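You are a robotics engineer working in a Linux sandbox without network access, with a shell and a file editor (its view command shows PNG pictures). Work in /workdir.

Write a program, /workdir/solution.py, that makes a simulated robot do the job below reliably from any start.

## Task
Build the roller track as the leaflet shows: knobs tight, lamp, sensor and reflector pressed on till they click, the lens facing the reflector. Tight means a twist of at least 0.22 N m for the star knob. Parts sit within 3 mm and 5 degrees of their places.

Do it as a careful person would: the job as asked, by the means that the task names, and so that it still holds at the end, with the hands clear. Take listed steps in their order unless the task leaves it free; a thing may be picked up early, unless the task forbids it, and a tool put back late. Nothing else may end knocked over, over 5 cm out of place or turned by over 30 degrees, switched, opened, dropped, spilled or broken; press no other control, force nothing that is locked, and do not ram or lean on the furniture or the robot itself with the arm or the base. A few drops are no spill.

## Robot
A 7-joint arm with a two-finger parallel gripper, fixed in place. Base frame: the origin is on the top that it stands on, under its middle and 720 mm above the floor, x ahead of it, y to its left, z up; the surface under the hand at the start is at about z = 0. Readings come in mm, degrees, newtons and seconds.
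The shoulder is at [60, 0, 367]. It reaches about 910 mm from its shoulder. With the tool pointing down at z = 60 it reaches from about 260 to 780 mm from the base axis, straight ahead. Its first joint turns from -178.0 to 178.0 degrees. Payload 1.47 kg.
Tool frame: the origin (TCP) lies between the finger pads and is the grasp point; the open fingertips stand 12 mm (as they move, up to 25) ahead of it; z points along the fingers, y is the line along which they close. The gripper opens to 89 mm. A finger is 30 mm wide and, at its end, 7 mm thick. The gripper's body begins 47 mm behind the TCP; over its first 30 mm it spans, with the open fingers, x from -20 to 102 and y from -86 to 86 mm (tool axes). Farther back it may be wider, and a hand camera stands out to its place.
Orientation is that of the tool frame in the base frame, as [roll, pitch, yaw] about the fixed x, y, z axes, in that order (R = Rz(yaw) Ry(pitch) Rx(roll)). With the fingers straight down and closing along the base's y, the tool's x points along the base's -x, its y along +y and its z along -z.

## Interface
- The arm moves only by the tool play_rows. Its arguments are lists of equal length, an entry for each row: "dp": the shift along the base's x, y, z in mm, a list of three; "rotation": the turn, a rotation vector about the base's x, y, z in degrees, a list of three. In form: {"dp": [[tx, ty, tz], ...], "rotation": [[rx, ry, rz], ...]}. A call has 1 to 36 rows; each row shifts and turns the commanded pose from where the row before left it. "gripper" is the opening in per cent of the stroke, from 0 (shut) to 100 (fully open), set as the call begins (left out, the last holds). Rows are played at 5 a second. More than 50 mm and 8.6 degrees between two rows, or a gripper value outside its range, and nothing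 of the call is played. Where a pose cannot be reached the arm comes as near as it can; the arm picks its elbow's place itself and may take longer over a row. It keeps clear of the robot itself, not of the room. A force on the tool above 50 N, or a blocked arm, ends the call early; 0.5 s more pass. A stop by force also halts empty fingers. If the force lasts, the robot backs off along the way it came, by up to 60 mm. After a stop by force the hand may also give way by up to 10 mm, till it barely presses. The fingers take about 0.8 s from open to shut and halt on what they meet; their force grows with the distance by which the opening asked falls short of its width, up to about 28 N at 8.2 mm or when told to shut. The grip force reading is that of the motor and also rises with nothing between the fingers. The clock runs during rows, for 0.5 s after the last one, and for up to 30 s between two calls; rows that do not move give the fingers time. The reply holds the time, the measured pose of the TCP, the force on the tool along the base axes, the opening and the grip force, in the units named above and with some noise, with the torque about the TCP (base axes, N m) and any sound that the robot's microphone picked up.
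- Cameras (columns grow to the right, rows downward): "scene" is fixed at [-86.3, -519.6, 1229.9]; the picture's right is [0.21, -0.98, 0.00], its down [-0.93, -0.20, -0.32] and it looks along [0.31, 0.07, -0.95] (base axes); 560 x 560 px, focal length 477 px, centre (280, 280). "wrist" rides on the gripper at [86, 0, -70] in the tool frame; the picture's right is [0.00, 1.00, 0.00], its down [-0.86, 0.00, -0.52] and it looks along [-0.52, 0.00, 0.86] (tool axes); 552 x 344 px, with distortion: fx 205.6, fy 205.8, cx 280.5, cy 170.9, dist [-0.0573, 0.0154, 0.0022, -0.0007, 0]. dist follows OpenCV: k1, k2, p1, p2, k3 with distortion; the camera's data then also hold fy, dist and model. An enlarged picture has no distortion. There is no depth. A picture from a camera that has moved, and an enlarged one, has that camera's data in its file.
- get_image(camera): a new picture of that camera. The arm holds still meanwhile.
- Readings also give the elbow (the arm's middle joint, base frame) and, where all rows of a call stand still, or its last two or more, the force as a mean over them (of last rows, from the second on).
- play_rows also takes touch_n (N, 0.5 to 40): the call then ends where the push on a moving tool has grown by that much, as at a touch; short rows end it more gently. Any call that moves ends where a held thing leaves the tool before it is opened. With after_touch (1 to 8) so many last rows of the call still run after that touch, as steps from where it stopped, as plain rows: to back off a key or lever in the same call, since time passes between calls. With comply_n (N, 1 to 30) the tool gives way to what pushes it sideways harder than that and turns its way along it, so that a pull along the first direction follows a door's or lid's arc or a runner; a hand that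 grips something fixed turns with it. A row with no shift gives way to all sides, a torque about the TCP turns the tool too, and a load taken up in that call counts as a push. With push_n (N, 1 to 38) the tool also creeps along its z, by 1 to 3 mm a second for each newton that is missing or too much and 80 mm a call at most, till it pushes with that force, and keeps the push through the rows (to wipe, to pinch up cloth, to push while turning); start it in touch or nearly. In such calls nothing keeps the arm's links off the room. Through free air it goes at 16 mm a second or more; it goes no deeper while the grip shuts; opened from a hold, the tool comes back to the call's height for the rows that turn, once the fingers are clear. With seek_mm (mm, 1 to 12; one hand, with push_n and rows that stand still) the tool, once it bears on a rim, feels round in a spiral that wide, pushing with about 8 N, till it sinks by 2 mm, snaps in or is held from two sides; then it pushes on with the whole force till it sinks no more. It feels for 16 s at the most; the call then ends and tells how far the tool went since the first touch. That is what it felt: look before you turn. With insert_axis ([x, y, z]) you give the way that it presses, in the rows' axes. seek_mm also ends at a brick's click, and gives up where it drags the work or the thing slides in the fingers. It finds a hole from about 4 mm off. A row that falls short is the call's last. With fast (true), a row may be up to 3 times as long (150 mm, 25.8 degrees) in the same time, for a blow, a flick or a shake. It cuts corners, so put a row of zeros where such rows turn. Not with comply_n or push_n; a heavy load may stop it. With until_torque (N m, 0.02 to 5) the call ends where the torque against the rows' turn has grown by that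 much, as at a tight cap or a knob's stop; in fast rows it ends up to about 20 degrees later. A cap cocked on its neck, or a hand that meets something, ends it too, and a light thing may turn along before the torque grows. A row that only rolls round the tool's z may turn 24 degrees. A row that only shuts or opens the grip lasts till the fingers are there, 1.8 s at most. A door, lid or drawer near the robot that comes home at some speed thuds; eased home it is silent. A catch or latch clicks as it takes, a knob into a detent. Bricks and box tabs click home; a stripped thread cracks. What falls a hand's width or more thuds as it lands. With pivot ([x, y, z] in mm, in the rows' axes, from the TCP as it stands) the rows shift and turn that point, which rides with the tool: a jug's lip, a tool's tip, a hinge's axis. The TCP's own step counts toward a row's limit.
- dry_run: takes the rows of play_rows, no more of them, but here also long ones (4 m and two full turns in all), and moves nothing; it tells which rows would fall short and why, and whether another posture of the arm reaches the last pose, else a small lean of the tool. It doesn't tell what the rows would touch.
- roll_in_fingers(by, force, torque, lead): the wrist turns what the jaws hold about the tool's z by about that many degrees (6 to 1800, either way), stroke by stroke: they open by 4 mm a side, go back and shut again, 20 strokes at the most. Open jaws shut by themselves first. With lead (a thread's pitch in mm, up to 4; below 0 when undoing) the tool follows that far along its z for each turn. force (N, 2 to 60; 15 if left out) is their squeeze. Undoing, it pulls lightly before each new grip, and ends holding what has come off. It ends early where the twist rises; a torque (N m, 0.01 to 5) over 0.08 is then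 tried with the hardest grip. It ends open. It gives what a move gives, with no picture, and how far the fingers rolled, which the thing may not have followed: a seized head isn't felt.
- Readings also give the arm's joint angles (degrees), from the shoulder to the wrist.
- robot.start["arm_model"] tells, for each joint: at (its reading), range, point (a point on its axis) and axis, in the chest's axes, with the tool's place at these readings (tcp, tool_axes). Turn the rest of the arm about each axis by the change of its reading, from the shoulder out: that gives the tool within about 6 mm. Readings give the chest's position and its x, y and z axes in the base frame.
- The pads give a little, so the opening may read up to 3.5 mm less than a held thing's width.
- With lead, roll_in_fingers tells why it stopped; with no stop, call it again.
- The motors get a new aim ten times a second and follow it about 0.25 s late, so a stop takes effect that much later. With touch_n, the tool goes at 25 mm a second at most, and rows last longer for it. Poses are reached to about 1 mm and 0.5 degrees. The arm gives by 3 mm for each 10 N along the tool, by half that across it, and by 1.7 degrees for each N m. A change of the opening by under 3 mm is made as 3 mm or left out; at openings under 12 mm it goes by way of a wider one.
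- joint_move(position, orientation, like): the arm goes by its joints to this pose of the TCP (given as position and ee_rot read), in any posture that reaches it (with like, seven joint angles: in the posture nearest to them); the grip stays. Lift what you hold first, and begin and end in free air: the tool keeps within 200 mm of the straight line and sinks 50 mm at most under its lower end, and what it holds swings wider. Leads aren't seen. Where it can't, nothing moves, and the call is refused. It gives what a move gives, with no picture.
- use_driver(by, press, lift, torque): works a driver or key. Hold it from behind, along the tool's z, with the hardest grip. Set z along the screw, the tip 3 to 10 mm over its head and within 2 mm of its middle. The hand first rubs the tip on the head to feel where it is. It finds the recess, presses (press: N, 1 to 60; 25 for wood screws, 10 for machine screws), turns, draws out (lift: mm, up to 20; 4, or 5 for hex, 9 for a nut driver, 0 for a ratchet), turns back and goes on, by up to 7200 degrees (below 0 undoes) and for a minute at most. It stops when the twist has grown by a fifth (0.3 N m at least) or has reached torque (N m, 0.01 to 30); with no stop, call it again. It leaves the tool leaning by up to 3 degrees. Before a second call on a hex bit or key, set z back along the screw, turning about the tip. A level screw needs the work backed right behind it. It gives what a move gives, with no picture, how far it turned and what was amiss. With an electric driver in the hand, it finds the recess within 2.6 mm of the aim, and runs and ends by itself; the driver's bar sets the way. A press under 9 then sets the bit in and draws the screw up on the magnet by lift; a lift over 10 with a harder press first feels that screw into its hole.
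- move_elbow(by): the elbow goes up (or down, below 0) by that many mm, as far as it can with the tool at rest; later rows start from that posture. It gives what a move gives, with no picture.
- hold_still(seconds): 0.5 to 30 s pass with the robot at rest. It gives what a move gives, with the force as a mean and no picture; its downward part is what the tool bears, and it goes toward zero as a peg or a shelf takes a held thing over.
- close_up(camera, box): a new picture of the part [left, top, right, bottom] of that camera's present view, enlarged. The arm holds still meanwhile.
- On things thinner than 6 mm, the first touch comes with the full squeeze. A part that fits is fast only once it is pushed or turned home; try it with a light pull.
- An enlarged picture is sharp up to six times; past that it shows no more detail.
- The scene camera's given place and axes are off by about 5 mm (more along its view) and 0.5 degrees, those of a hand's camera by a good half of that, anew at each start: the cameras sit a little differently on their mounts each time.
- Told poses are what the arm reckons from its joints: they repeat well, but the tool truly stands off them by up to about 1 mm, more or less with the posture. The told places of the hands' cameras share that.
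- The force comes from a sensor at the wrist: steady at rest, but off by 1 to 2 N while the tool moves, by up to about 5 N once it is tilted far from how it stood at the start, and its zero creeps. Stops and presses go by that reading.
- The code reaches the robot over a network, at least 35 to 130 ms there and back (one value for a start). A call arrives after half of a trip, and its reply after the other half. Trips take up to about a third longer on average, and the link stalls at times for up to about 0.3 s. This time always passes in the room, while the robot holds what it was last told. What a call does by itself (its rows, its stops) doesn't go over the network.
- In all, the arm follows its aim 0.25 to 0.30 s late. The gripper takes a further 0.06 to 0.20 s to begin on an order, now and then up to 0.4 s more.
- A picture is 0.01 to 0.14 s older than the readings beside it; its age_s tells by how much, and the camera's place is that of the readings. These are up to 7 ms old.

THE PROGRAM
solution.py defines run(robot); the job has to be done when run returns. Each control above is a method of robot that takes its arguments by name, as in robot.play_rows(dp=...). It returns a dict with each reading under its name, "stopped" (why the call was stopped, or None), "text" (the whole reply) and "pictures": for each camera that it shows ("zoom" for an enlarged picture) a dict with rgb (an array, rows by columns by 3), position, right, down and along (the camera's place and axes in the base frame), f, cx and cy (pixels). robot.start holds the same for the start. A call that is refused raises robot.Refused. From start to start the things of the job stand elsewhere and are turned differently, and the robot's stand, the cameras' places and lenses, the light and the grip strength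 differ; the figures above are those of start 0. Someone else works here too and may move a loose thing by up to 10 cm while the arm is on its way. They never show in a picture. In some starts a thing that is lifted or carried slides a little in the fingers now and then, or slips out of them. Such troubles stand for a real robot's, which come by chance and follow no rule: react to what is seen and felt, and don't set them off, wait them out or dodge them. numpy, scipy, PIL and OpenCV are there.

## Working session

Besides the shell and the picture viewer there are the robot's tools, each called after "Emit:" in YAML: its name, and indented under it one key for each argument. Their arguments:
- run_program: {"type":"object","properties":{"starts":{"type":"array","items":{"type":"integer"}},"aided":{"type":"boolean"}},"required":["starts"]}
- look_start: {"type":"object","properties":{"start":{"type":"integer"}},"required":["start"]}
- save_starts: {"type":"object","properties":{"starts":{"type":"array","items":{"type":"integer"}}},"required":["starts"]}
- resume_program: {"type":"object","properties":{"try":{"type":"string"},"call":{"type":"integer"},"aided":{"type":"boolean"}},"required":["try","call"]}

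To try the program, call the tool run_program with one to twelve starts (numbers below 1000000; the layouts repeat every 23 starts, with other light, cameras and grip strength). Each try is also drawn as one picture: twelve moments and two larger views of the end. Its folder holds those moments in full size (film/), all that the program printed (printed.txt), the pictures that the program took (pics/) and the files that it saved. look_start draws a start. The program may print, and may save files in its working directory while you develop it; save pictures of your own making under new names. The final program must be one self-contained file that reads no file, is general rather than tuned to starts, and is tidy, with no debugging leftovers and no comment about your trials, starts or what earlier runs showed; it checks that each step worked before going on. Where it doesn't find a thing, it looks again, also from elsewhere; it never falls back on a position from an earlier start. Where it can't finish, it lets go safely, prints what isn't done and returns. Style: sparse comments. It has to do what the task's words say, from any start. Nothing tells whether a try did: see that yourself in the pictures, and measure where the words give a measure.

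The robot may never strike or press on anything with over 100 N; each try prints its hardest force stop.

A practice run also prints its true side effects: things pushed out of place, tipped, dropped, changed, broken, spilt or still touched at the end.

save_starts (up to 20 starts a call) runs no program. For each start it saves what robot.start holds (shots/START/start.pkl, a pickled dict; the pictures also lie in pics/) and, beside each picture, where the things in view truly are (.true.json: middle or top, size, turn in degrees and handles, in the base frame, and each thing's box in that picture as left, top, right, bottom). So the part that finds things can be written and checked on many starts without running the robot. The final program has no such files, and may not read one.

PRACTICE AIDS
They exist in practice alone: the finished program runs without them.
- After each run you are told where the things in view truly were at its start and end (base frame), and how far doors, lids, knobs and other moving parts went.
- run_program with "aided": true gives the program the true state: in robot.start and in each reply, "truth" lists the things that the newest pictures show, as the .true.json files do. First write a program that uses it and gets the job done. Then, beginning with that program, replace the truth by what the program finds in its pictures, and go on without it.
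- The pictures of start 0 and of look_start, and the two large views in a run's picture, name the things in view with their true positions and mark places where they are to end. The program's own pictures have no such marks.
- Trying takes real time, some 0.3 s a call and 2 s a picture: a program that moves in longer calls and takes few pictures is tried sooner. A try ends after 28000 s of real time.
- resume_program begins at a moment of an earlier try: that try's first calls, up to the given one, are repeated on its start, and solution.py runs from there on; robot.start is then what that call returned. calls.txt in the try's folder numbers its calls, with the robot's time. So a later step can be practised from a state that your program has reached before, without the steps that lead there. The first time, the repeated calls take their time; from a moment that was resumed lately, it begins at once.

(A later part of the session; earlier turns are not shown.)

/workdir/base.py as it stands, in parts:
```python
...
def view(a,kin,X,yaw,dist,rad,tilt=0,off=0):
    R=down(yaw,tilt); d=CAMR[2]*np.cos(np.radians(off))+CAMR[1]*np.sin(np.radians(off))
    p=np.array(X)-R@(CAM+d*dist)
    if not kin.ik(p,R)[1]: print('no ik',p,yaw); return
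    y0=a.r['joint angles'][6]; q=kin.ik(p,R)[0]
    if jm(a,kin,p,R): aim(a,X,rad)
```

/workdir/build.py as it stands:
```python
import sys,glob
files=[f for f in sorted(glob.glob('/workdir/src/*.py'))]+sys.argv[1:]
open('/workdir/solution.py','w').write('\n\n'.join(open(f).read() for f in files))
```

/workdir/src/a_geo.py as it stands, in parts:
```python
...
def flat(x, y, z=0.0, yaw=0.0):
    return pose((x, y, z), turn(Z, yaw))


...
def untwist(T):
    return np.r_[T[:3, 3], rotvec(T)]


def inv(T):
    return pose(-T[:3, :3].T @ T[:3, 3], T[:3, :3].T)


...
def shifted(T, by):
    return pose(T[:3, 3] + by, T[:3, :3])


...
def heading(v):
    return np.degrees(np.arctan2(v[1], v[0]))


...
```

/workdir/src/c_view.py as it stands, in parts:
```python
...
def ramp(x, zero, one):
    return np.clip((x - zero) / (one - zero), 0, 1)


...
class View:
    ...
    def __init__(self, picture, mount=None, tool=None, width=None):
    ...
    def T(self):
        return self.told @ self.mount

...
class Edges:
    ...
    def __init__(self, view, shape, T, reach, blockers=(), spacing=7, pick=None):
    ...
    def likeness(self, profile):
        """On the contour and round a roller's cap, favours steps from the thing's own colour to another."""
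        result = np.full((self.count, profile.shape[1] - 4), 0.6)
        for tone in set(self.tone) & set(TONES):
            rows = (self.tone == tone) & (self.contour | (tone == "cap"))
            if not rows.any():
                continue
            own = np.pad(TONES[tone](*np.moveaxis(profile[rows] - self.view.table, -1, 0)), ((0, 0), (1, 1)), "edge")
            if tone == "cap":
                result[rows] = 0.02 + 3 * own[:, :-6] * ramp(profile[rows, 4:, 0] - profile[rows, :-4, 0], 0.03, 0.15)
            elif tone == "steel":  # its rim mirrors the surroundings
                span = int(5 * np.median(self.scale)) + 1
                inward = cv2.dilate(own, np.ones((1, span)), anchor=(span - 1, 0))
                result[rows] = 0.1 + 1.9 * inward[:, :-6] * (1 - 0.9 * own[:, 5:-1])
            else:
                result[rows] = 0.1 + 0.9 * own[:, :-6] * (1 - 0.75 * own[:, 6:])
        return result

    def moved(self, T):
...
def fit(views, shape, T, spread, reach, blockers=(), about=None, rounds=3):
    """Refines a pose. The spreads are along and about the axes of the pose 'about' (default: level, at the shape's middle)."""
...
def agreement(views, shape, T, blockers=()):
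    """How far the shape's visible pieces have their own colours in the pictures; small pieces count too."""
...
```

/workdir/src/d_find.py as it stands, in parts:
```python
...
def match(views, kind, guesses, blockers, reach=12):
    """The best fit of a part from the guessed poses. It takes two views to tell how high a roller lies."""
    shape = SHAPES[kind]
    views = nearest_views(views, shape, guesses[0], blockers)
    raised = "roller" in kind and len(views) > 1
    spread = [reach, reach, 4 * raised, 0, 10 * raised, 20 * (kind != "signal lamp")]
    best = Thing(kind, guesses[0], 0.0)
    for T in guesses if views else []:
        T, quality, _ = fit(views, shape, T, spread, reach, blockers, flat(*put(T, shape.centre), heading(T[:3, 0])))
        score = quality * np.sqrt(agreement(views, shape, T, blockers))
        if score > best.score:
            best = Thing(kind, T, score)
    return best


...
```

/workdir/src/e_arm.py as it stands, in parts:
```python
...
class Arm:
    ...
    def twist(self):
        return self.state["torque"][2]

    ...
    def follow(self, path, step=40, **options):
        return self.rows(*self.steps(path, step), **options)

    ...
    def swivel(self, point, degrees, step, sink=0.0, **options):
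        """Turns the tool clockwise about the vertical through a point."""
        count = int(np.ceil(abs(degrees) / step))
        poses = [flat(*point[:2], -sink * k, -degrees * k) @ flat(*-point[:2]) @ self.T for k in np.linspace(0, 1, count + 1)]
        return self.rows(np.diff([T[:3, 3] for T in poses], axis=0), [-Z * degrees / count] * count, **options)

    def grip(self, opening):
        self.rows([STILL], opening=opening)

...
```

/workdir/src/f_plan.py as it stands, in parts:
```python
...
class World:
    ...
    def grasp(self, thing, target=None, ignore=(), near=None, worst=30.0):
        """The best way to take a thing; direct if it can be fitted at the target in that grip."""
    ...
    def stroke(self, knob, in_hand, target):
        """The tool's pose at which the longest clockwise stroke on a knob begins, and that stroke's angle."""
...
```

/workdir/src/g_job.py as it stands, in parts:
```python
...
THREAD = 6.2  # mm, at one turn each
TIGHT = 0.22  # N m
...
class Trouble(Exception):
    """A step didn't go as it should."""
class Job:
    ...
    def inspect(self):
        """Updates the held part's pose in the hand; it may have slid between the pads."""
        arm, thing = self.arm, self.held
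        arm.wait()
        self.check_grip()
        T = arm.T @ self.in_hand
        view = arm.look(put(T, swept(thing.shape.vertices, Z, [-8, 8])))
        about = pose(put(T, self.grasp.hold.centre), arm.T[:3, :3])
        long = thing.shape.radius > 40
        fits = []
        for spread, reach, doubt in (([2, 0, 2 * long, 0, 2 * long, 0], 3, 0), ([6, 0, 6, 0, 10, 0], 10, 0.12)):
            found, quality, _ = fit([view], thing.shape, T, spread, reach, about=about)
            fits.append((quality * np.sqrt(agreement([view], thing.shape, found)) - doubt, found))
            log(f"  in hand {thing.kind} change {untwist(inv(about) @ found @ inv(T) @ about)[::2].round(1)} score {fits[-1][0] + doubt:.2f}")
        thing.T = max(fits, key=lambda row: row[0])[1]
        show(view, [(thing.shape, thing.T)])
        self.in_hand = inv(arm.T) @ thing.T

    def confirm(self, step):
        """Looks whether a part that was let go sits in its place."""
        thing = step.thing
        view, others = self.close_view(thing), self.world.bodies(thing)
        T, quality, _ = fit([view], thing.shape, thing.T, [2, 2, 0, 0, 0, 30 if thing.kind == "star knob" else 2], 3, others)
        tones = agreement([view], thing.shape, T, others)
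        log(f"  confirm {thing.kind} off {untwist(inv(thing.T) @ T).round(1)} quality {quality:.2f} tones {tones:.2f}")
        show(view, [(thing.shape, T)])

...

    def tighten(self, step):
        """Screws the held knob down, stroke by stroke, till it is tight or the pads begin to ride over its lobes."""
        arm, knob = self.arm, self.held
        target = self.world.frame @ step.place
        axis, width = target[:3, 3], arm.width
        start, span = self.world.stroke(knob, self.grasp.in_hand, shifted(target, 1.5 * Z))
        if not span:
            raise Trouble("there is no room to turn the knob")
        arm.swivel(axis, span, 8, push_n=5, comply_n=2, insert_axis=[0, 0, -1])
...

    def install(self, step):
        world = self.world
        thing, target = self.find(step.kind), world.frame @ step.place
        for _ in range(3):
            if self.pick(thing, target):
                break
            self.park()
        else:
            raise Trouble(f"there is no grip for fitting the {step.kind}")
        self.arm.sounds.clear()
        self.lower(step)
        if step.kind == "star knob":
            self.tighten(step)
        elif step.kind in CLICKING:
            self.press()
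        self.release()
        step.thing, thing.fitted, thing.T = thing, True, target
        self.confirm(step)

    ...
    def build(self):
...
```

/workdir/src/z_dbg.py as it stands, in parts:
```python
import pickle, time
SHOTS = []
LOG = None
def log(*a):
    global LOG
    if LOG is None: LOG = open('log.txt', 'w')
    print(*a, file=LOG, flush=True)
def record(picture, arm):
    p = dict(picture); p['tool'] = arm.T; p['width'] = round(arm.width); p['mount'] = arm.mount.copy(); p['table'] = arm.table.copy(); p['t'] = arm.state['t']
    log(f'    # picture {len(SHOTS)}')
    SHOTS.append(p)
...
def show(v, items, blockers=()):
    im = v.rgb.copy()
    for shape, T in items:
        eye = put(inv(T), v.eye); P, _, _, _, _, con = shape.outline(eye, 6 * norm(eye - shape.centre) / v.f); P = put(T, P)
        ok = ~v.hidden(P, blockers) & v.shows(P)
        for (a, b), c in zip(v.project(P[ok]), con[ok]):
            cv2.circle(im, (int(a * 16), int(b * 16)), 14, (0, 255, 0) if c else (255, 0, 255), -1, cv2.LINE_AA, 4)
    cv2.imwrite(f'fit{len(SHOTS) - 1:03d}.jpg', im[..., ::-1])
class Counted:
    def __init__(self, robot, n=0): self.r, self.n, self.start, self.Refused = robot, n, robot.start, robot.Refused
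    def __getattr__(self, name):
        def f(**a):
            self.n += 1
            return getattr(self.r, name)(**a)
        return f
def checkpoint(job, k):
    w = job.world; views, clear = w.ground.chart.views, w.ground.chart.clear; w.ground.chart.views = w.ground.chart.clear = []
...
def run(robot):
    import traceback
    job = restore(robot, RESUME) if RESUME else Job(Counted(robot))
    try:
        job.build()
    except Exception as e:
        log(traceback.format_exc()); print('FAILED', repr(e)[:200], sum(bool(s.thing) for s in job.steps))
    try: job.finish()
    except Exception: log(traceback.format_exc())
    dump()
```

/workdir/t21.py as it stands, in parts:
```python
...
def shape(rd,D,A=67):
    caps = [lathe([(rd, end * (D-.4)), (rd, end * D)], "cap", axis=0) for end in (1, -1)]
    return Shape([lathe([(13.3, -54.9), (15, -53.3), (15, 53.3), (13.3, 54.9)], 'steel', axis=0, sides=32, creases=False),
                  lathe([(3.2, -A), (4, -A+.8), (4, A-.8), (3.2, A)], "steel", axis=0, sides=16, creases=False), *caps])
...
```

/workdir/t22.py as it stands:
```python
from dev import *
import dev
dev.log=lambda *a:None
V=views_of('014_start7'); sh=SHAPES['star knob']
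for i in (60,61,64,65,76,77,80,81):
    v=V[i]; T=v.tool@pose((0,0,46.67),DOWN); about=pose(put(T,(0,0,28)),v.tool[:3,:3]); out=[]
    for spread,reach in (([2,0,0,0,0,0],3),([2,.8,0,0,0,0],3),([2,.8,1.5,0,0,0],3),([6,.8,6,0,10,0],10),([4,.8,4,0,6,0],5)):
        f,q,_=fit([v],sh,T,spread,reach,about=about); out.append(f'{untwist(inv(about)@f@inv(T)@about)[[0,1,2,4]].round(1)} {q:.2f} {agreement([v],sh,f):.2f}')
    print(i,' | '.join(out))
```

```bash
cd /workdir && python3 - <<'EOF'
p='src/c_view.py'; s=open(p).read()
s=s.replace('''            else:
                result[rows] = 0.1 + 0.9 * own[:, :-6] * (1 - 0.75 * own[:, 6:])
''','''            else:
                step = own[:, :-6] * (1 - 0.75 * own[:, 6:])
                if tone == "black":  # it takes on the hue of bright things nearby
                    step = np.maximum(step, 0.7 * ramp(brighter, 0.2, 0.5) * ramp(profile[rows, :-4, 0] - self.view.table[0], -0.2, -0.5))
                result[rows] = 0.1 + 0.9 * step
''')
s=s.replace('''            if tone == "cap":
                result[rows] = 0.02 + 3 * own[:, :-6] * ramp(profile[rows, 4:, 0] - profile[rows, :-4, 0], 0.03, 0.15)''','''            brighter = profile[rows, 4:, 0] - profile[rows, :-4, 0]
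            if tone == "cap":
                result[rows] = 0.02 + 3 * own[:, :-6] * ramp(brighter, 0.03, 0.15)''')
open(p,'w').write(s)
p='src/d_find.py'; s=open(p).read()
s=s.replace('''    """The best fit of a part from the guessed poses. It takes two views to tell how high a roller lies."""''','''    """The best fit of a part from the guessed poses. A roller may lie on the tray."""''')
s=s.replace('''    raised = "roller" in kind and len(views) > 1
    spread = [reach, reach, 4 * raised, 0, 10 * raised, 20 * (kind != "signal lamp")]''','''    raised = ("roller" in kind) * min(len(views) / 2, 1)
    spread = [reach, reach, 4 * raised, 0, 10 * raised, 20 * (kind != "signal lamp")]''')
open(p,'w').write(s)
p='src/e_arm.py'; s=open(p).read()
s=s.replace('''        return self.state["torque"][2]''','''        """The clockwise twist that the hand gives."""
        return -self.state["torque"][2]''')
open(p,'w').write(s)
p='src/g_job.py'; s=open(p).read()
a=s.index('        long = thing.shape.radius > 40'); b=s.index('    def confirm')
s=s[:a]+'''        tilt = 2 if thing.shape.radius > 40 else 0
        fits = []
        for spread, reach, doubt in (([2, 0.8, 1.5, 0, tilt, 0.4], 3, 0), ([4, 0.8, 4, 0, 6, 0.4], 6, 0.07), ([6, 0.8, 8, 0, 12, 0.4], 12, 0.12)):
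            found, quality, _ = fit([view], thing.shape, T, spread, reach, about=about)
            fits.append((quality * np.sqrt(agreement([view], thing.shape, found)) - doubt, found))
            log(f"  in hand {thing.kind} change {untwist(inv(about) @ found @ inv(T) @ about)[[0, 1, 2, 4]].round(1)} score {fits[-1][0] + doubt:.2f}")
        found = max(fits, key=lambda row: row[0])[1]
        show(view, [(thing.shape, found)])
        slide = untwist(inv(about) @ found @ inv(T) @ about) * [1, 0, 1, 0, 1, 0]
        thing.T = about @ twist(slide) @ inv(about) @ T
        self.in_hand = inv(arm.T) @ thing.T

'''+s[b:]
a=s.index('    def tighten'); b=s.index('    def install')
s=s[:a]+'''    def twist_home(self, axis, width):
        """Turns a seated knob on in small steps, till it is well tight or the pads begin to ride over its lobes; gives the twist."""
        arm, twists, peak = self.arm, [0, 0], 0
        for count in range(14):
            arm.swivel(axis, 3, 3)
            twists.append(arm.twist)
            level = np.median(twists[-3:])
            peak = max(peak, level)
            if level > 1.4 * TIGHT or arm.width > width + 0.8 or (count > 4 and level < 0.07):
                break
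        log("  twists", twists[2:], arm.width)
        return peak

    def tighten(self, step):
        """Screws the held knob down, stroke by stroke."""
        arm = self.arm
        target = self.world.frame @ step.place
        axis, width = target[:3, 3], arm.width
        start, span = self.world.stroke(self.held, self.grasp.in_hand, shifted(target, 1.5 * Z))
        if not span:
            raise Trouble("there is no room to turn the knob")
        arm.swivel(axis, span, 8, push_n=5, comply_n=2, insert_axis=[0, 0, -1])
        seated, twists = False, []
        for _ in range(int(360 * (THREAD + 2) / span) + 5):
            used = (heading(start[:3, 0]) - heading(arm.T[:3, 0]) + 45) % 360 - 45
            if used > span - 42 or twists:
                arm.grip(width + 14)
                arm.swivel(axis, -60 * round(used / 60), 22, fast=True)
                used -= 60 * round(used / 60)
                arm.follow([flat(*axis[:2], 0, -used) @ flat(*-axis[:2]) @ start], 10)
                arm.grip(0)
                if not width - 3 < arm.width < width + 6:
                    raise Trouble("the knob came off")
            if seated:
                twists.append(self.twist_home(axis, width))
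                if twists[-1] > 1.15 * TIGHT or sum(t >= TIGHT for t in twists) > 1:
                    return
                seated = twists[-1] > 0.1
            else:
                if SHORT: return  #dbg
                seated = arm.swivel(axis, span - used, 8, span / 360, until_torque=0.12) or arm.twist > 0.1
                log(f"  turned from {used:.0f} twist {arm.twist} width {arm.width} {seated}")
        raise Trouble("the knob doesn't get tight")

'''+s[b:]
open(p,'w').write(s)
p='src/z_dbg.py'; s=open(p).read()
s=s.replace("p['t'] = arm.state['t']","p['t'] = arm.state['t']; p['truth'] = getattr(arm.robot, 'truth', None); p['held'] = JOB and JOB[0].held and (JOB[0].held.kind, JOB[0].in_hand)")
s=s.replace("SHOTS = []","SHOTS = []\nJOB = []\nSHORT = False")
s=s.replace('''            self.n += 1
            return getattr(self.r, name)(**a)''','''            self.n += 1
            if self.n > 1300: raise RuntimeError('too many calls')
            r = getattr(self.r, name)(**a); self.truth = r.get('truth')
            return r''')
s=s.replace("    def __init__(self, robot, n=0): self.r,","    truth = None\n    def __init__(self, robot, n=0): self.r,")
s=s.replace("    try:\n        job.build()","    JOB.append(job)\n    try:\n        job.build()")
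open(p,'w').write(s)
EOF
OMP_NUM_THREADS=1 python3 t22.py | cut -c1-200; (OMP_NUM_THREADS=1 python3 t3.py 'range(0,6)' > tmp/o1.txt 2>&1 &); OMP_NUM_THREADS=1 python3 t3.py 'range(6,12)' > tmp/o2.txt 2>&1; sleep 8; cat tmp/o1.txt tmp/o2.txt | grep -v frame
```

```text
60 [-0.1  0.   0.  -0. ] 0.81 0.95 | [-0.1  0.6  0.  -0. ] 1.00 0.95 | [-1.   0.5  1.  -0. ] 1.00 0.96 | [-1.2  0.5  1.2  0.3] 1.00 0.96 | [-1.1  0.5  1.1  0.3] 1.00 0.96
61 [ 0.7  0.   0.  -0. ] 1.00 0.80 | [ 0.7 -0.   0.  -0. ] 1.00 0.80 | [-0.5  0.   1.3 -0. ] 1.00 0.81 | [-0.9  0.   1.5  0.8] 1.00 0.82 | [-0.9  0.   1.5  0.8] 1.00 0.82
64 [0.8 0.  0.  0. ] 0.95 0.96 | [0.9 0.1 0.  0. ] 0.98 0.96 | [-0.9  0.1  1.9  0. ] 1.00 0.98 | [-1.1  0.1  2.1  0.5] 1.00 0.98 | [-1.   0.1  1.9  0.3] 1.00 0.98
65 [ 1.8  0.   0.  -0. ] 0.62 0.78 | [ 1.8 -0.5  0.  -0. ] 0.88 0.77 | [-0.  -0.5  2.1 -0. ] 1.00 0.79 | [-0.2 -0.5  2.3  0.5] 1.00 0.79 | [-0.2 -0.5  2.3  0.5] 1.00 0.79
76 [ 0.9  0.  -0.   0. ] 0.81 0.91 | [ 0.9 -0.6  0.   0. ] 0.95 0.91 | [-0.  -0.6  1.   0. ] 0.98 0.92 | [-0.4 -0.5  1.2  1.1] 1.00 0.92 | [-0.4 -0.5  1.2  1.1] 1.00 0.92
77 [ 0.9  0.  -0.  -0. ] 0.92 0.76 | [ 0.9 -0.1 -0.  -0. ] 0.92 0.76 | [ 0.2 -0.1  0.8 -0. ] 0.98 0.77 | [-0.4 -0.1  1.2  1.4] 1.00 0.77 | [-0.4 -0.1  1.1  1.4] 1.00 0.77
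80 [ 0.9  0.   0.  -0. ] 0.56 0.92 | [ 1.1 -0.6  0.  -0. ] 0.82 0.92 | [ 2.2 -0.6 -1.1 -0. ] 0.84 0.91 | [-2.  -0.5  1.4  7. ] 0.98 0.94 | [-2.  -0.5  1.4  7. ] 0.98 0.94
81 [1.1 0.  0.  0. ] 0.43 0.82 | [ 1.3 -0.9  0.   0. ] 0.81 0.82 | [ 2.5 -1.  -1.1  0. ] 0.84 0.81 | [-1.5 -0.7  1.3  7.1] 1.00 0.83 | [-1.5 -0.7  1.3  7.1] 1.00 0.83
    rol 0.9/-0/0.74 | rol 0.6/-0/0.71 | rol 1.1/-0/0.77 | rol 0.3/0/0.77 | rol 1.1/1/0.61 | rol 0.6/-0/0.89 | rai 0.6/-0/0.91 | rai 1.1/0/0.81 | sto 1.5/0/0.96 | kno 1.2/1/0.84 | kno 1.1/-0/0.93 | kno 1.7/1/0.92 | kno 0.8/-0/0.91 | sen 1.2/1/0.76 | ref 2.7/1/0.75 | lam 1.7/-0/0.86
    rol 2.2/0/0.72 | rol 2.2/0/0.73 | rol 2.2/0/0.72 | rol 2.6/1/0.64 | rol 2.8/-0/0.59 | rol 2.3/-0/0.92 | rai 2.8/0/0.93 | rai 2.0/0/0.95 | sto 1.7/-0/0.90 | kno 1.5/1/0.85 | kno 1.9/1/0.91 | kno 1.6/-0/0.93 | kno 1.9/0/0.92 | sen 1.2/2/0.65 | ref 1.0/-1/0.74 | lam 2.5/-0/0.87
    rol 0.8/0/0.74 | rol 1.1/-1/0.68 | rol 0.9/-0/0.73 | rol 1.2/0/0.60 | rol 1.9/-0/0.59 | rol 0.3/-0/0.90 | rai 0.4/-0/0.96 | rai 1.5/-0/0.96 | sto 0.5/-0/0.88 | kno 1.2/1/0.92 | kno 0.9/0/0.93 | kno 0.8/1/0.96 | kno 1.1/-0/0.85 | sen 0.8/0/0.76 | ref 0.6/-1/0.63 | lam 1.0/0/0.87
    rol 0.5/-0/0.71 | rol 1.0/-0/0.80 | rol 1.1/0/0.63 | rol 0.4/0/0.63 | rol 0.6/1/0.52 | rol 0.8/-0/0.86 | rai 0.6/-0/0.93 | rai 0.8/-0/0.94 | sto 1.3/-0/0.90 | kno 1.2/1/0.89 | kno 0.8/-0/0.91 | kno 0.3/0/0.88 | kno 0.4/-1/0.93 | sen 0.8/-4/0.71 | ref 1.9/1/0.60 | lam 1.2/-0/0.85
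    rol 0.7/-0/0.86 | rol 1.4/-0/0.67 | rol 1.8/-0/0.75 | rol 1.9/-2/0.56 | rol 1.7/-0/0.62 | rol 1.3/0/0.90 | rai 2.2/0/0.95 | rai 1.7/0/0.99 | sto 2.2/0/0.81 | kno 1.5/0/0.92 | kno 0.9/1/0.92 | kno 1.9/0/0.91 | kno 1.7/1/0.91 | sen 2.1/0/0.75 | ref 2.8/0/0.72 | lam 1.2/0/0.80
    rol 0.6/0/0.74 | rol 0.7/0/0.71 | rol 0.9/0/0.75 | rol 2.0/1/0.63 | rol 1.6/0/0.59 | rol 1.3/-3/0.82 | rai 0.9/-0/0.90 | rai 2.7/-0/0.97 | sto 1.6/0/0.92 | kno 1.2/0/0.93 | kno 1.7/-1/0.92 | kno 2.0/-0/0.90 | kno 1.3/0/0.93 | sen 2.0/0/0.70 | ref 2.0/1/0.57 | lam 2.0/0/0.85
```

```bash
cd /workdir && cat tmp/o2.txt | tail -15 | cut -c1-330; cat tmp/o1.txt | grep -c .
```

```text
6 frame [ 0.79 -1.16] 0.06 mount [ 1.79 -2.37  2.17 -0.14  0.02  0.27] fix [([-111.0, 208.0], 0), ([-323.0, 39.0], 90)] time 2.5 2.6 8.1
    rol 0.9/-0/0.74 | rol 0.6/-0/0.71 | rol 1.1/-0/0.77 | rol 0.3/0/0.77 | rol 1.1/1/0.61 | rol 0.6/-0/0.89 | rai 0.6/-0/0.91 | rai 1.1/0/0.81 | sto 1.5/0/0.96 | kno 1.2/1/0.84 | kno 1.1/-0/0.93 | kno 1.7/1/0.92 | kno 0.8/-0/0.91 | sen 1.2/1/0.76 | ref 2.7/1/0.75 | lam 1.7/-0/0.86
7 frame [0.17 0.62] -0.01 mount [ 0.02 -3.88 -1.19 -0.15 -0.07  0.07] fix [([-89.0, 218.0], 0), ([-324.0, 39.0], 90)] time 2.0 2.6 8.7
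    rol 2.2/0/0.72 | rol 2.2/0/0.73 | rol 2.2/0/0.72 | rol 2.6/1/0.64 | rol 2.8/-0/0.59 | rol 2.3/-0/0.92 | rai 2.8/0/0.93 | rai 2.0/0/0.95 | sto 1.7/-0/0.90 | kno 1.5/1/0.85 | kno 1.9/1/0.91 | kno 1.6/-0/0.93 | kno 1.9/0/0.92 | sen 1.2/2/0.65 | ref 1.0/-1/0.74 | lam 2.5/-0/0.87
8 frame [-0.71 -0.44] 0.04 mount [ 1.25 -2.65 -1.12 -0.11  0.19 -0.36] fix [([-75.0, 220.0], 1), ([-323.0, 40.0], 90)] time 1.9 2.6 8.1
    rol 0.8/0/0.74 | rol 1.1/-1/0.68 | rol 0.9/-0/0.73 | rol 1.2/0/0.60 | rol 1.9/-0/0.59 | rol 0.3/-0/0.90 | rai 0.4/-0/0.96 | rai 1.5/-0/0.96 | sto 0.5/-0/0.88 | kno 1.2/1/0.92 | kno 0.9/0/0.93 | kno 0.8/1/0.96 | kno 1.1/-0/0.85 | sen 0.8/0/0.76 | ref 0.6/-1/0.63 | lam 1.0/0/0.87
9 frame [-1.34 -1.11] -0.13 mount [ 2.54  0.36 -3.46 -0.09 -0.27  0.35] fix [([-97.0, 221.0], 0), ([-323.0, 39.0], 90)] time 2.0 2.6 9.6
    rol 0.5/-0/0.71 | rol 1.0/-0/0.80 | rol 1.1/0/0.63 | rol 0.4/0/0.63 | rol 0.6/1/0.52 | rol 0.8/-0/0.86 | rai 0.6/-0/0.93 | rai 0.8/-0/0.94 | sto 1.3/-0/0.90 | kno 1.2/1/0.89 | kno 0.8/-0/0.91 | kno 0.3/0/0.88 | kno 0.4/-1/0.93 | sen 0.8/-4/0.71 | ref 1.9/1/0.60 | lam 1.2/-0/0.85
10 frame [-0.5  -0.49] 0.14 mount [-3.42 -0.64  2.15 -0.07 -0.27  0.19] fix [([-77.0, 216.0], 2), ([-323.0, 40.0], 90)] time 2.0 2.7 9.7
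    rol 0.7/-0/0.86 | rol 1.4/-0/0.67 | rol 1.8/-0/0.75 | rol 1.9/-2/0.56 | rol 1.7/-0/0.62 | rol 1.3/0/0.90 | rai 2.2/0/0.95 | rai 1.7/0/0.99 | sto 2.2/0/0.81 | kno 1.5/0/0.92 | kno 0.9/1/0.92 | kno 1.9/0/0.91 | kno 1.7/1/0.91 | sen 2.1/0/0.75 | ref 2.8/0/0.72 | lam 1.2/0/0.80
11 frame [ 0.32 -0.89] -0.0 mount [ 0.64 -3.05  0.82  0.02  0.22 -0.23] fix [([-131.0, 208.0], 0), ([-324.0, 40.0], 90)] time 2.1 2.6 8.2
    rol 0.6/0/0.74 | rol 0.7/0/0.71 | rol 0.9/0/0.75 | rol 2.0/1/0.63 | rol 1.6/0/0.59 | rol 1.3/-3/0.82 | rai 0.9/-0/0.90 | rai 2.7/-0/0.97 | sto 1.6/0/0.92 | kno 1.2/0/0.93 | kno 1.7/-1/0.92 | kno 2.0/-0/0.90 | kno 1.3/0/0.93 | sen 2.0/0/0.70 | ref 2.0/1/0.57 | lam 2.0/0/0.85
0
```

```bash
cd /workdir && sleep 20; cat tmp/o1.txt | grep -v frame | cut -c1-330; python3 build.py; sed -i 's/^SHORT = False/SHORT = True/' solution.py
```

```text
    rol 0.7/-1/0.77 | rol 1.1/-0/0.66 | rol 0.5/-0/0.66 | rol 2.7/-1/0.65 | MISS steel roller 351.0 -17.0 | rol 0.6/-0/0.88 | rai 0.7/-1/0.85 | rai 1.7/-0/0.98 | sto 1.1/0/0.83 | kno 0.5/-0/0.79 | kno 0.7/0/0.94 | kno 0.7/2/0.84 | kno 0.2/-0/0.90 | sen 0.2/2/0.75 | ref 8.9/-50/0.58 | lam 1.2/0/0.84
    rol 0.6/-0/0.73 | rol 0.9/-0/0.74 | rol 1.0/-0/0.75 | rol 1.9/-0/0.68 | rol 0.4/-1/0.59 | rol 1.5/1/0.89 | rai 1.5/-0/0.89 | rai 1.2/0/0.88 | sto 1.1/0/0.81 | kno 1.8/1/0.90 | kno 1.1/0/0.93 | kno 1.4/-0/0.93 | kno 1.7/0/0.92 | sen 1.6/-0/0.74 | ref 2.1/0/0.72 | lam 1.1/0/0.85
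    rol 1.1/0/0.57 | rol 1.0/-0/0.72 | rol 0.5/1/0.81 | rol 1.9/-0/0.62 | rol 1.5/-1/0.52 | rol 1.4/-0/0.90 | rai 1.4/-0/0.95 | rai 1.7/0/0.95 | sto 1.1/-1/0.91 | kno 1.9/0/0.93 | kno 1.6/-1/0.91 | kno 1.0/0/0.93 | kno 0.9/-0/0.94 | sen 4.7/177/0.60 | ref 2.6/-1/0.82 | lam 1.2/-0/0.85
    rol 0.5/0/0.63 | rol 0.6/0/0.67 | rol 0.6/0/0.70 | rol 1.1/-1/0.63 | rol 1.7/1/0.53 | rol 0.8/-0/0.87 | rai 1.1/0/0.97 | rai 1.1/-0/0.88 | sto 0.8/-0/0.87 | kno 0.9/-0/0.91 | kno 0.5/-2/0.80 | kno 0.5/-1/0.90 | kno 1.1/-1/0.95 | sen 0.7/1/0.72 | ref 2.6/0/0.81 | lam 1.8/-0/0.84
    rol 0.9/0/0.72 | rol 0.9/0/0.81 | rol 0.7/-1/0.59 | rol 2.3/5/0.55 | rol 2.3/0/0.55 | rol 1.3/0/0.85 | rai 1.1/-0/0.90 | rai 2.3/-0/0.98 | sto 2.4/0/0.81 | kno 0.8/0/0.89 | kno 1.6/1/0.90 | kno 2.0/-1/0.83 | kno 1.2/-0/0.84 | sen 2.8/2/0.74 | ref 1.6/-1/0.62 | lam 3.0/-0/0.84
    rol 0.8/-0/0.70 | rol 1.3/-0/0.74 | rol 0.9/0/0.83 | rol 0.4/-0/0.65 | rol 1.8/-2/0.61 | rol 1.7/-0/0.89 | rai 2.0/0/0.95 | rai 2.8/-0/0.92 | sto 1.8/0/0.91 | kno 2.1/-1/0.90 | kno 2.0/1/0.90 | kno 2.4/-1/0.91 | kno 1.9/-0/0.93 | sen 1.6/-1/0.79 | ref 3.5/-0/0.66 | lam 1.3/0/0.78
```

Emit:
run_program:
  starts: [0,1,2]
  aided: true

```text
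start 0: the program ran to its end; ended at 805 s after 434 calls; force stops 0; side effects: none; picture: runs/015_start0/film.png
truly, at the start (base frame, mm): steel roller middle [63.0, -297.0, 15.0], turned 29.0 degrees; steel roller middle [195.0, -17.0, 21.0], turned -90.0 degrees; steel roller middle [195.0, -79.0, 21.0], turned -90.0 degrees; steel roller middle [428.0, 110.0, 15.0], turned 74.0 degrees; steel roller middle [351.0, -17.0, 21.0], turned -90.0 degrees; brake roller middle [351.0, -79.0, 21.0], turned -90.0 degrees; guide rail middle [356.0, -370.0, 11.0], turned -90.0 degrees; guide rail middle [422.0, -752.0, 11.0], turned -142.0 degrees; end stop middle [171.0, -669.0, 23.0], turned -72.0 degrees; star knob middle [233.0, -309.0, 18.0], turned -79.0 degrees; star knob middle [-42.0, -552.0, 18.0], turned 148.0 degrees; star knob middle [66.0, -405.0, 18.0], turned -145.0 degrees; star knob middle [76.0, -483.0, 18.0], turned 144.0 degrees; light sensor middle [232.0, -375.0, 25.0], turned -17.0 degrees; reflector middle [579.0, -490.0, 27.0], turned 94.0 degrees; signal lamp middle [244.0, -781.0, 26.0], turned -93.0 degrees
truly, at the end (base frame, mm): steel roller middle [233.0, -211.0, 44.0], turned 90.0 degrees; steel roller middle [233.0, -419.0, 44.0], turned -90.0 degrees; steel roller middle [234.0, -315.0, 44.0], turned -90.0 degrees; steel roller middle [233.0, -366.0, 44.0], turned -90.0 degrees; steel roller middle [233.0, -263.0, 44.0], turned -90.0 degrees; brake roller middle [233.0, -470.0, 44.0], turned -90.0 degrees; guide rail middle [356.0, -370.0, 11.0], turned -90.0 degrees; guide rail middle [313.0, -341.0, 63.0], turned -90.0 degrees; end stop middle [171.0, -669.0, 23.0], turned -72.0 degrees; star knob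 middle [-17.0, -461.0, 18.0], turned -105.0 degrees; star knob middle [-42.0, -552.0, 18.0], turned 148.0 degrees; star knob middle [66.0, -405.0, 18.0], turned -145.0 degrees; star knob middle [76.0, -483.0, 18.0], turned 144.0 degrees; light sensor middle [-16.0, -349.0, 25.0], turned -15.0 degrees; reflector middle [579.0, -490.0, 27.0], turned 94.0 degrees; signal lamp middle [244.0, -781.0, 26.0], turned -93.0 degrees
FAILED Trouble("the guide rail isn't where it was") 7

start 1: the program ran to its end; ended at 874 s after 528 calls; force stops 1, the hardest at 67 N; side effects: none; picture: runs/015_start1/film.png
truly, at the start (base frame, mm): steel roller middle [245.0, 95.0, 21.0], turned -90.0 degrees; steel roller middle [245.0, 33.0, 21.0], turned -90.0 degrees; steel roller middle [245.0, -29.0, 21.0], turned -90.0 degrees; steel roller middle [552.0, 85.0, 15.0], turned -59.0 degrees; steel roller middle [386.0, 31.0, 21.0], turned 171.0 degrees; brake roller middle [297.0, -320.0, 15.0], turned 15.0 degrees; guide rail middle [422.0, -253.0, 11.0], turned -94.0 degrees; guide rail middle [466.0, -578.0, 11.0], turned -18.0 degrees; end stop middle [398.0, -744.0, 23.0], turned 178.0 degrees; star knob middle [428.0, -454.0, 18.0], turned 48.0 degrees; star knob middle [260.0, -648.0, 18.0], turned -145.0 degrees; star knob middle [236.0, -717.0, 18.0], turned 39.0 degrees; star knob middle [81.0, -757.0, 18.0], turned -48.0 degrees; light sensor middle [160.0, -450.0, 25.0], turned -138.0 degrees; reflector middle [257.0, -446.0, 27.0], turned 55.0 degrees; signal lamp middle [151.0, -600.0, 26.0], turned 85.0 degrees
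truly, at the end (base frame, mm): steel roller middle [282.0, -316.0, 44.0], turned -90.0 degrees; steel roller middle [283.0, -213.0, 44.0], turned -90.0 degrees; steel roller middle [282.0, -160.0, 44.0], turned -90.0 degrees; steel roller middle [283.0, -369.0, 44.0], turned -90.0 degrees; steel roller middle [284.0, -264.0, 44.0], turned 90.0 degrees; brake roller middle [283.0, -421.0, 44.0], turned 90.0 degrees; guide rail middle [364.0, -290.0, 63.0], turned -90.0 degrees; guide rail middle [204.0, -289.0, 63.0], turned 90.0 degrees; end stop middle [284.0, -491.0, 75.0], turned -90.0 degrees; star knob middle [369.0, -200.0, 79.0], turned -17.0 degrees; star knob middle [369.0, -380.0, 79.0], turned 15.0 degrees; star knob middle [197.0, -200.0, 79.0], turned 149.0 degrees; star knob middle [197.0, -380.0, 79.0], turned 55.0 degrees; light sensor middle [198.0, -458.0, 77.0], turned -90.0 degrees; reflector middle [369.0, -458.0, 79.0], turned -90.0 degrees; signal lamp middle [369.0, -120.0, 78.0], turned 160.0 degrees

start 2: the program ran to its end; ended at 848 s after 543 calls; force stops 0; side effects: none; picture: runs/015_start2/film.png
truly, at the start (base frame, mm): steel roller middle [272.0, -78.0, 15.0], turned -87.0 degrees; steel roller middle [245.0, 33.0, 21.0], turned -90.0 degrees; steel roller middle [102.0, -248.0, 15.0], turned 179.0 degrees; steel roller middle [472.0, 168.0, 15.0], turned 70.0 degrees; steel roller middle [401.0, 33.0, 21.0], turned -90.0 degrees; brake roller middle [401.0, -29.0, 21.0], turned -90.0 degrees; guide rail middle [429.0, -247.0, 11.0], turned -101.0 degrees; guide rail middle [430.0, -579.0, 11.0], turned 93.0 degrees; end stop middle [278.0, -276.0, 23.0], turned 174.0 degrees; star knob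 middle [267.0, -786.0, 18.0], turned -71.0 degrees; star knob middle [268.0, -391.0, 18.0], turned 137.0 degrees; star knob middle [320.0, -554.0, 18.0], turned -137.0 degrees; star knob middle [76.0, -571.0, 18.0], turned -134.0 degrees; light sensor middle [566.0, -528.0, 25.0], turned 0.0 degrees; reflector middle [163.0, -557.0, 27.0], turned 2.0 degrees; signal lamp middle [204.0, -640.0, 26.0], turned 17.0 degrees
truly, at the end (base frame, mm): steel roller middle [284.0, -212.0, 44.0], turned 90.0 degrees; steel roller middle [283.0, -263.0, 44.0], turned -90.0 degrees; steel roller middle [281.0, -161.0, 44.0], turned -90.0 degrees; steel roller middle [284.0, -369.0, 44.0], turned 90.0 degrees; steel roller middle [283.0, -317.0, 44.0], turned -90.0 degrees; brake roller middle [284.0, -421.0, 44.0], turned -90.0 degrees; guide rail middle [203.0, -290.0, 63.0], turned 90.0 degrees; guide rail middle [364.0, -291.0, 63.0], turned -90.0 degrees; end stop middle [283.0, -491.0, 75.0], turned -90.0 degrees; star knob middle [197.0, -380.0, 79.0], turned -61.0 degrees; star knob middle [369.0, -380.0, 79.0], turned 15.0 degrees; star knob middle [197.0, -200.0, 79.0], turned 15.0 degrees; light sensor middle [583.0, -557.0, 11.0], turned -147.0 degrees; reflector middle [369.0, -458.0, 79.0], turned -90.0 degrees; signal lamp middle [204.0, -640.0, 26.0], turned 17.0 degrees; leaflet middle [596.0, -212.0, 133.0], turned -89.0 degrees
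FAILED Trouble("the light sensor isn't where it was") 14
```

```bash
cd /workdir; cat > ls.py <<'EOF'
import sys,glob,re
f=glob.glob(f'runs/{sys.argv[1]}/log.txt')[0]; a=sys.argv[2] if len(sys.argv)>2 else ''; b=sys.argv[3] if len(sys.argv)>3 else None
on=not a; hand=[]; pic=0; last=None
for l in open(f):
    l=l.rstrip()
    if a and not on and re.search(a,l): on=True
    elif on and b and re.search(b,l): break
    if l.startswith('    # '): pic=l.split()[-1]; continue
    if not on: continue
    if l.startswith('    . '):
        m=re.search(r'q\[[^\]]*\] (.*)',l); t=m.group(1).strip()
        if t and 'as much as was asked' not in t and 'torque grew' not in t: print('   !',l.split()[1],t[:150])
        continue
    if l.startswith('  in hand'):
        m=re.search(r'change \[(.*)\] score (.*)',l); hand.append((float(m.group(2))-(0,.07,.12)[len(hand)],len(hand),m.group(1).split(),m.group(2)))
        if len(hand)==3: h=max(hand); print(f'  hand#{pic} H{h[1]} {" ".join(h[2])} {h[3]}'); hand=[]
        continue
    if re.match(r'\s+(cand|check|calibrate|leaflet|tray|turned from)|  File|    [a-z~^]',l): continue
    l=re.sub(r'(\d\.\d)\d{3,}',r'\1',l); l=re.sub(r'\s+',' ',l).replace('[ ','[')
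    if l.startswith(' grasp'):
        k=l.split(' cost')[0]
        if last==k: continue
        last=k
    elif not l.startswith(' sight'): last=None
    print(re.sub(r'^ (sight|confirm)',rf' \1#{pic}',l)[:(420 if 'known' in l else 170)])
EOF
python3 ls.py 015_start0 | cut -c1-420 | head -110
```

```text
Traceback (most recent call last):
  File "/workdir/ls.py", line 11, in <module>
    m=re.search(r'q\[[^\]]*\] (.*)',l); t=m.group(1).strip()
                                          ^^^^^^^
AttributeError: 'NoneType' object has no attribute 'group'
```

```bash
cd /workdir && sed -i "s/m=re.search(r'q\\\\\[\[^\\\\\]\]\*\\\\\] (.\*)',l)/m=re.search(r'q\\\\[[^\\\\]]*\\\\](.*)',l)/" ls.py; grep -n "re.search(r'q" ls.py; python3 ls.py 015_start0 | head -110
```

```text
11:        m=re.search(r'q\[[^\]]*\](.*)',l); t=m.group(1).strip()
 4.000e-02 1.000e-02 -1.300e-01] 0.83
 known [('rail', 421, -753, 11, -142, 0.95), ('rail', 356, -371, 11, -90, 0.86), ('stop', 170, -669, 22, 18, 0.83), ('roller', 63, -297, 13, 118, 0.78), ('roller', 194, -79, 20, 0, 0.65), ('roller', 428, 112, 14, 163, 0.62), ('roller', 194, -17, 20, 0, 0.61), ('roller', 351, -17, 21, -1, 0.54), ('roller', 351, -79, 21, 0, 0.87), ('lamp', 243, -781, 26, 0, 0.83), ('sensor', 232, -375, 25, -15, 0.73), ('reflector', 572
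   ! 64.9 {'out of reach approached as far as the arm can': 'row 1'}
   ! 71.0 {'out of reach approached as far as the arm can': 'row 1'}
   ! 77.0 {'out of reach approached as far as the arm can': 'row 1'}
   ! 82.9 {'out of reach approached as far as the arm can': 'row 1'}
 frame [233.2 -340.2] -90.0
STEP 0 steel roller calls 58 t 84.0
 grasp light sensor cost 0.7 hold [0. 0. 38.] open 44 direct False z [0. 0. -1.]
   ! 89.0 {'out of reach approached as far as the arm can': 'row 1'}
 sight#24 light sensor [232. -374.3 25. ] moved [-0.6 0.4 0. 0. 0. -2.5] score 0.82
  hand#25 H0 0.6 -0.3 0.2 -0. 0.51
   ! 105.5 {'out of reach approached as far as the arm can': 'row 1'}
 grasp star knob cost 0.2 hold [0. 0. 28.] open 52 direct False z [0. 0. -1.]
 sight#26 star knob [233.1 -309.3 17.5] moved [-0.1 0.4 0. 0. 0. 0.2] score 0.98
  hand#27 H0 -0.8 -0.1 1.2 -0. 0.97
 grasp steel roller cost 0.4 hold [0. 0. 0.] open 52 direct True z [0. 0. -1.]
 sight#28 steel roller [62.9 -296.8 14.7] moved [0.1 0.5 1.3 -0. -2.1 0.7] score 0.83
  hand#29 H0 0.4 -0.1 -0.4 -0.1 0.73
  hand#30 H0 -0.4 0.1 -0. -0.5 0.71
 touch [-0.3 0.5 0.8]
 confirm#31 steel roller off [-0.7 -0.8 0. 0. 0. -0.1] quality 0.64 tones 0.66
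STEP 1 steel roller calls 108 t 164.8
 grasp steel roller cost 5.0 hold [0. 0. 0.] open 52 direct True z [-0.31 0. -0.95]
 sight#32 steel roller [194.8 -79.3 21.5] moved [0.7 -0.4 2. -0. -0. 0.2] score 0.37
TROUBLE the steel roller isn't where it was
 known [('rail', 421, -753, 11, -142, 0.95), ('rail', 356, -371, 11, -90, 0.86), ('stop', 170, -669, 22, 18, 0.83), ('roller', 195, -79, 22, 0, 0.65), ('roller', 428, 112, 14, 163, 0.62), ('roller', 195, -18, 23, 0, 0.61), ('roller', 352, -17, 21, 0, 0.54), ('roller', 351, -79, 21, 0, 0.87), ('lamp', 243, -781, 26, 0, 0.83), ('sensor', -16, -349, 25, -15, 0.73), ('reflector', 572, -488, 27, -138, 0.61), ('knob', -43,
 grasp steel roller cost 1.6 hold [0. 0. 0.] open 52 direct True z [0. 0. -1.]
 sight#37 steel roller [351.3 -17.5 21.9] moved [-0.4 -0.4 0.5 0. -1.6 -0.7] score 0.34
TROUBLE the steel roller isn't where it was
 known [('rail', 421, -753, 11, -142, 0.95), ('rail', 356, -371, 11, -90, 0.86), ('stop', 170, -669, 22, 18, 0.83), ('roller', 194, -79, 20, 0, 0.65), ('roller', 428, 110, 14, 163, 0.62), ('roller', 194, -17, 21, 0, 0.61), ('roller', 350, -17, 19, 1, 0.54), ('roller', 351, -79, 21, 0, 0.87), ('lamp', 243, -781, 26, 0, 0.83), ('sensor', -16, -349, 25, -15, 0.73), ('reflector', 572, -488, 27, -138, 0.61), ('knob', -43,
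 grasp steel roller cost 3.0 hold [0. 0. 0.] open 52 direct True z [0. 0. -1.]
 sight#42 steel roller [351.1 -17.4 21.9] moved [1. -0.9 3. -0. 1.7 -0.9] score 0.36
TROUBLE the steel roller isn't where it was
   ! 223.1 {'out of reach approached as far as the arm can': 'row 1'}
 known [('rail', 421, -753, 11, -142, 0.95), ('rail', 356, -371, 11, -90, 0.86), ('stop', 170, -669, 22, 18, 0.83), ('roller', 195, -79, 22, 0, 0.65), ('roller', 428, 110, 15, 163, 0.62), ('roller', 195, -17, 22, 0, 0.61), ('roller', 351, -17, 20, 1, 0.54), ('roller', 351, -79, 21, 0, 0.87), ('lamp', 243, -781, 26, 0, 0.83), ('sensor', -16, -349, 25, -15, 0.73), ('reflector', 572, -488, 27, -138, 0.61), ('knob', -43,
 grasp steel roller cost 2.5 hold [0. 0. 0.] open 52 direct True z [0. 0. -1.]
 sight#47 steel roller [351. -17.3 21.5] moved [0.4 -0.7 1.9 -0. 1.5 -0.8] score 0.39
  hand#48 H0 0.3 0.4 -0.4 -0.6 0.70
   ! 245.9 {'out of reach approached as far as the arm can': 'row 1'}
  hand#49 H0 0.4 -0.1 1. 0.4 0.71
 touch [-0.2 -0.0 0.2]
 confirm#50 steel roller off [-0.4 -0.7 0. 0. 0. -0.2] quality 0.67 tones 0.73
STEP 2 steel roller calls 166 t 256.4
 grasp steel roller cost 4.0 hold [0. 0. 0.] open 52 direct True z [-0.31 -0. -0.95]
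 sight#51 steel roller [194.8 -79.2 21.7] moved [-0.1 -0.2 0.1 -0. 0.5 -0.2] score 0.37
TROUBLE the steel roller isn't where it was
   ! 267.9 {'out of reach approached as far as the arm can': 'row 1'}
 known [('rail', 421, -753, 11, -142, 0.95), ('rail', 356, -371, 11, -90, 0.86), ('stop', 170, -669, 22, 18, 0.83), ('roller', 195, -79, 21, 0, 0.65), ('roller', 428, 110, 15, 163, 0.62), ('roller', 195, -18, 23, 0, 0.61), ('roller', 351, -79, 21, 0, 0.87), ('lamp', 243, -781, 26, 0, 0.83), ('sensor', -16, -349, 25, -15, 0.73), ('reflector', 572, -488, 27, -138, 0.61), ('knob', -43, -552, 18, 28, 0.93), ('knob', 77, 
 grasp steel roller cost 4.9 hold [0. 0. 0.] open 52 direct True z [-0.31 0. -0.95]
 sight#56 steel roller [194.9 -79.2 21.4] moved [0.3 -0. 0.6 0. 0.5 0.4] score 0.35
TROUBLE the steel roller isn't where it was
 known [('rail', 421, -753, 11, -142, 0.95), ('rail', 356, -371, 11, -90, 0.86), ('stop', 170, -669, 22, 18, 0.83), ('roller', 194, -79, 21, 0, 0.65), ('roller', 428, 110, 15, 163, 0.62), ('roller', 195, -17, 21, 0, 0.61), ('roller', 351, -79, 20, 0, 0.87), ('lamp', 243, -781, 26, 0, 0.83), ('sensor', -16, -349, 25, -15, 0.73), ('reflector', 572, -488, 27, -138, 0.61), ('knob', -43, -552, 18, 28, 0.93), ('knob', 77, 
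 grasp steel roller cost 5.1 hold [0. 0. 0.] open 52 direct True z [-0.31 0. -0.95]
 sight#61 steel roller [194.6 -79.2 21. ] moved [0.3 -0.2 0.5 0. 0.7 0.3] score 0.35
TROUBLE the steel roller isn't where it was
 known [('rail', 421, -753, 11, -142, 0.95), ('rail', 356, -371, 11, -90, 0.86), ('stop', 170, -669, 22, 18, 0.83), ('roller', 195, -79, 21, 0, 0.65), ('roller', 428, 110, 15, 163, 0.62), ('roller', 195, -18, 22, 0, 0.61), ('roller', 351, -80, 21, 0, 0.87), ('lamp', 243, -781, 26, 0, 0.83), ('sensor', -16, -349, 25, -15, 0.73), ('reflector', 572, -488, 27, -138, 0.61), ('knob', -43, -552, 18, 28, 0.93), ('knob', 77, 
 grasp steel roller cost 4.7 hold [0. 0. 0.] open 52 direct True z [-0.31 0. -0.95]
 sight#66 steel roller [194.6 -79.4 21.5] moved [-0.3 -0.1 0. 0. 0.7 0.2] score 0.37
TROUBLE the steel roller isn't where it was
 known [('rail', 421, -753, 11, -142, 0.95), ('rail', 356, -371, 11, -90, 0.86), ('stop', 170, -669, 22, 18, 0.83), ('roller', 195, -79, 21, -1, 0.65), ('roller', 428, 110, 15, 163, 0.62), ('roller', 195, -18, 22, 0, 0.61), ('roller', 351, -79, 21, 0, 0.87), ('lamp', 243, -781, 26, 0, 0.83), ('sensor', -16, -349, 25, -15, 0.73), ('reflector', 572, -488, 27, -138, 0.61), ('knob', -43, -552, 18, 28, 0.93), ('knob', 77,
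 grasp steel roller cost 4.7 hold [0. 0. 0.] open 52 direct True z [-0.31 0. -0.95]
 sight#71 steel roller [194.8 -79.4 21.7] moved [0. -0.1 0.3 0. 0.7 0.6] score 0.43
  hand#72 H0 0.4 0.1 -0.3 -0.1 0.68
  hand#73 H0 0. -0. -0.3 0. 0.70
 touch [1.1 -0.3 0.1]
 confirm#74 steel roller off [1.4 -0.5 0. 0. 0. 0.3] quality 0.54 tones 0.71
STEP 3 steel roller calls 235 t 372.2
 grasp steel roller cost 3.7 hold [0. 0. 0.] open 52 direct True z [-0.31 0. -0.95]
 sight#75 steel roller [194.8 -17.1 21.5] moved [-0.3 0.5 -0.8 0. 0.4 0.1] score 0.31
TROUBLE the steel roller isn't where it was
 known [('rail', 421, -753, 11, -142, 0.95), ('rail', 356, -371, 11, -90, 0.86), ('stop', 170, -669, 22, 18, 0.83), ('roller', 428, 110, 16, 163, 0.62), ('roller', 194, -17, 21, 1, 0.61), ('roller', 351, -79, 21, 0, 0.87), ('lamp', 243, -781, 26, 0, 0.83), ('sensor', -16, -349, 25, -15, 0.73), ('reflector', 572, -488, 27, -138, 0.61), ('knob', -43, -552, 18, 28, 0.93), ('knob', 77, -483, 18, 24, 0.9), ('knob', 66, -4
 grasp steel roller cost 1.0 hold [0. 0. 0.] open 44 direct True z [0. 0. -1.]
   ! 395.4 {'out of reach approached as far as the arm can': 'row 1'}
 sight#80 steel roller [426.3 109.6 14.2] moved [1.8 0.5 -1.3 0. 0.1 -0.2] score 0.45
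  hand#81 H0 1.6 0.2 -0.1 -1.9 0.68
  hand#82 H0 -0.7 -0.1 -0.2 0.7 0.49
 touch [0.4 -0.3 1.0]
 confirm#83 steel roller off [0.8 0.4 0. 0. 0. 0.1] quality 0.72 tones 0.74
STEP 4 steel roller calls 268 t 424.9
 grasp steel roller cost 5.1 hold [0. 0. 0.] open 52 direct True z [-0.31 -0. -0.95]
   ! 433.4 {'out of reach approached as far as the arm can': 'row 1'}
 sight#84 steel roller [194.6 -17.1 21.3] moved [0.6 -0.1 0.5 0. -0.4 -0.5] score 0.41
  hand#85 H0 -0.2 0. -0.2 0. 0.79
  hand#86 H0 0.2 0.3 0. -0.1 0.70
 touch [-0.3 -0.2 0.1]
 confirm#87 steel roller off [-0.2 -0.5 0. 0. 0. 0.3] quality 0.68 tones 0.73
STEP 5 brake roller calls 289 t 460.9
 grasp brake roller cost 1.0 hold [0. 0. 0.] open 52 direct True z [0. 0. -1.]
   ! 465.2 {'out of reach approached as far as the arm can': 'row 1'}
 sight#88 brake roller [350.9 -79.1 20.6] moved [-0. 0.3 -0.3 0. 0.8 -0. ] score 0.78
  hand#89 H0 -0.9 0.4 -1.1 0.5 0.86
  hand#90 H0 -0.2 0.6 0.5 -0.4 0.87
 touch [-0.5 -0.4 -0.0]
 confirm#91 brake roller off [-0.3 0.6 0. 0. 0. 0.1] quality 0.93 tones 0.89
STEP 6 guide rail calls 310 t 492.4
 grasp guide rail cost 18.4 hold [0. -20. 14.] open 13 direct True z [-0.59 0.01 -0.81]
 sight#92 guide rail [355.7 -370.4 11. ] moved [-0.4 -0.4 0. 0. 0. 0.1] score 0.81
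TROUBLE the fingers met something
 known [('rail', 421, -753, 11, -142, 0.95), ('rail', 356, -370, 11, -90, 0.86), ('stop', 170, -669, 22, 18, 0.83), ('lamp', 243, -781, 26, 0, 0.83), ('sensor', -16, -349, 25, -15, 0.73), ('reflector', 572, -488, 27, -138, 0.61), ('knob', -43, -552, 18, 28, 0.93), ('knob', 77, -483, 18, 24, 0.9), ('knob', 66, -406, 18, 34, 0.88), ('knob', -17, -461, 18, 15, 0.69)]
 grasp guide rail cost 8.5 hold [0. -20. 14.] open 36 direct True z [0.31 -0.39 -0.87]
 sight#97 guide rail [422. -752.4 11. ] moved [-0.9 0.2 0. 0. 0. 0. ] score 0.99
  hand#98 H0 0.6 -0.2 3.3 -0.9 0.99
   ! 551.1 {'out of reach approached as far as the arm can': 'row 1'}
  hand#99 H0 0.2 -0.4 0.2 0.4 0.92
 touch [-0.0 -0.8 0.6 ]
 confirm#100 guide rail off [0.6 -0.3 0. 0. 0. -0. ] quality 0.99 tones 1.00
STEP 7 guide rail calls 346 t 561.5
 grasp guide rail cost 20.2 hold [0. -20. 14.] open 13 direct True z [-0.59 0. -0.81]
 sight#101 guide rail [355.8 -371. 11. ] moved [0.6 0.1 0. 0. 0. -0.1] score 0.83
```

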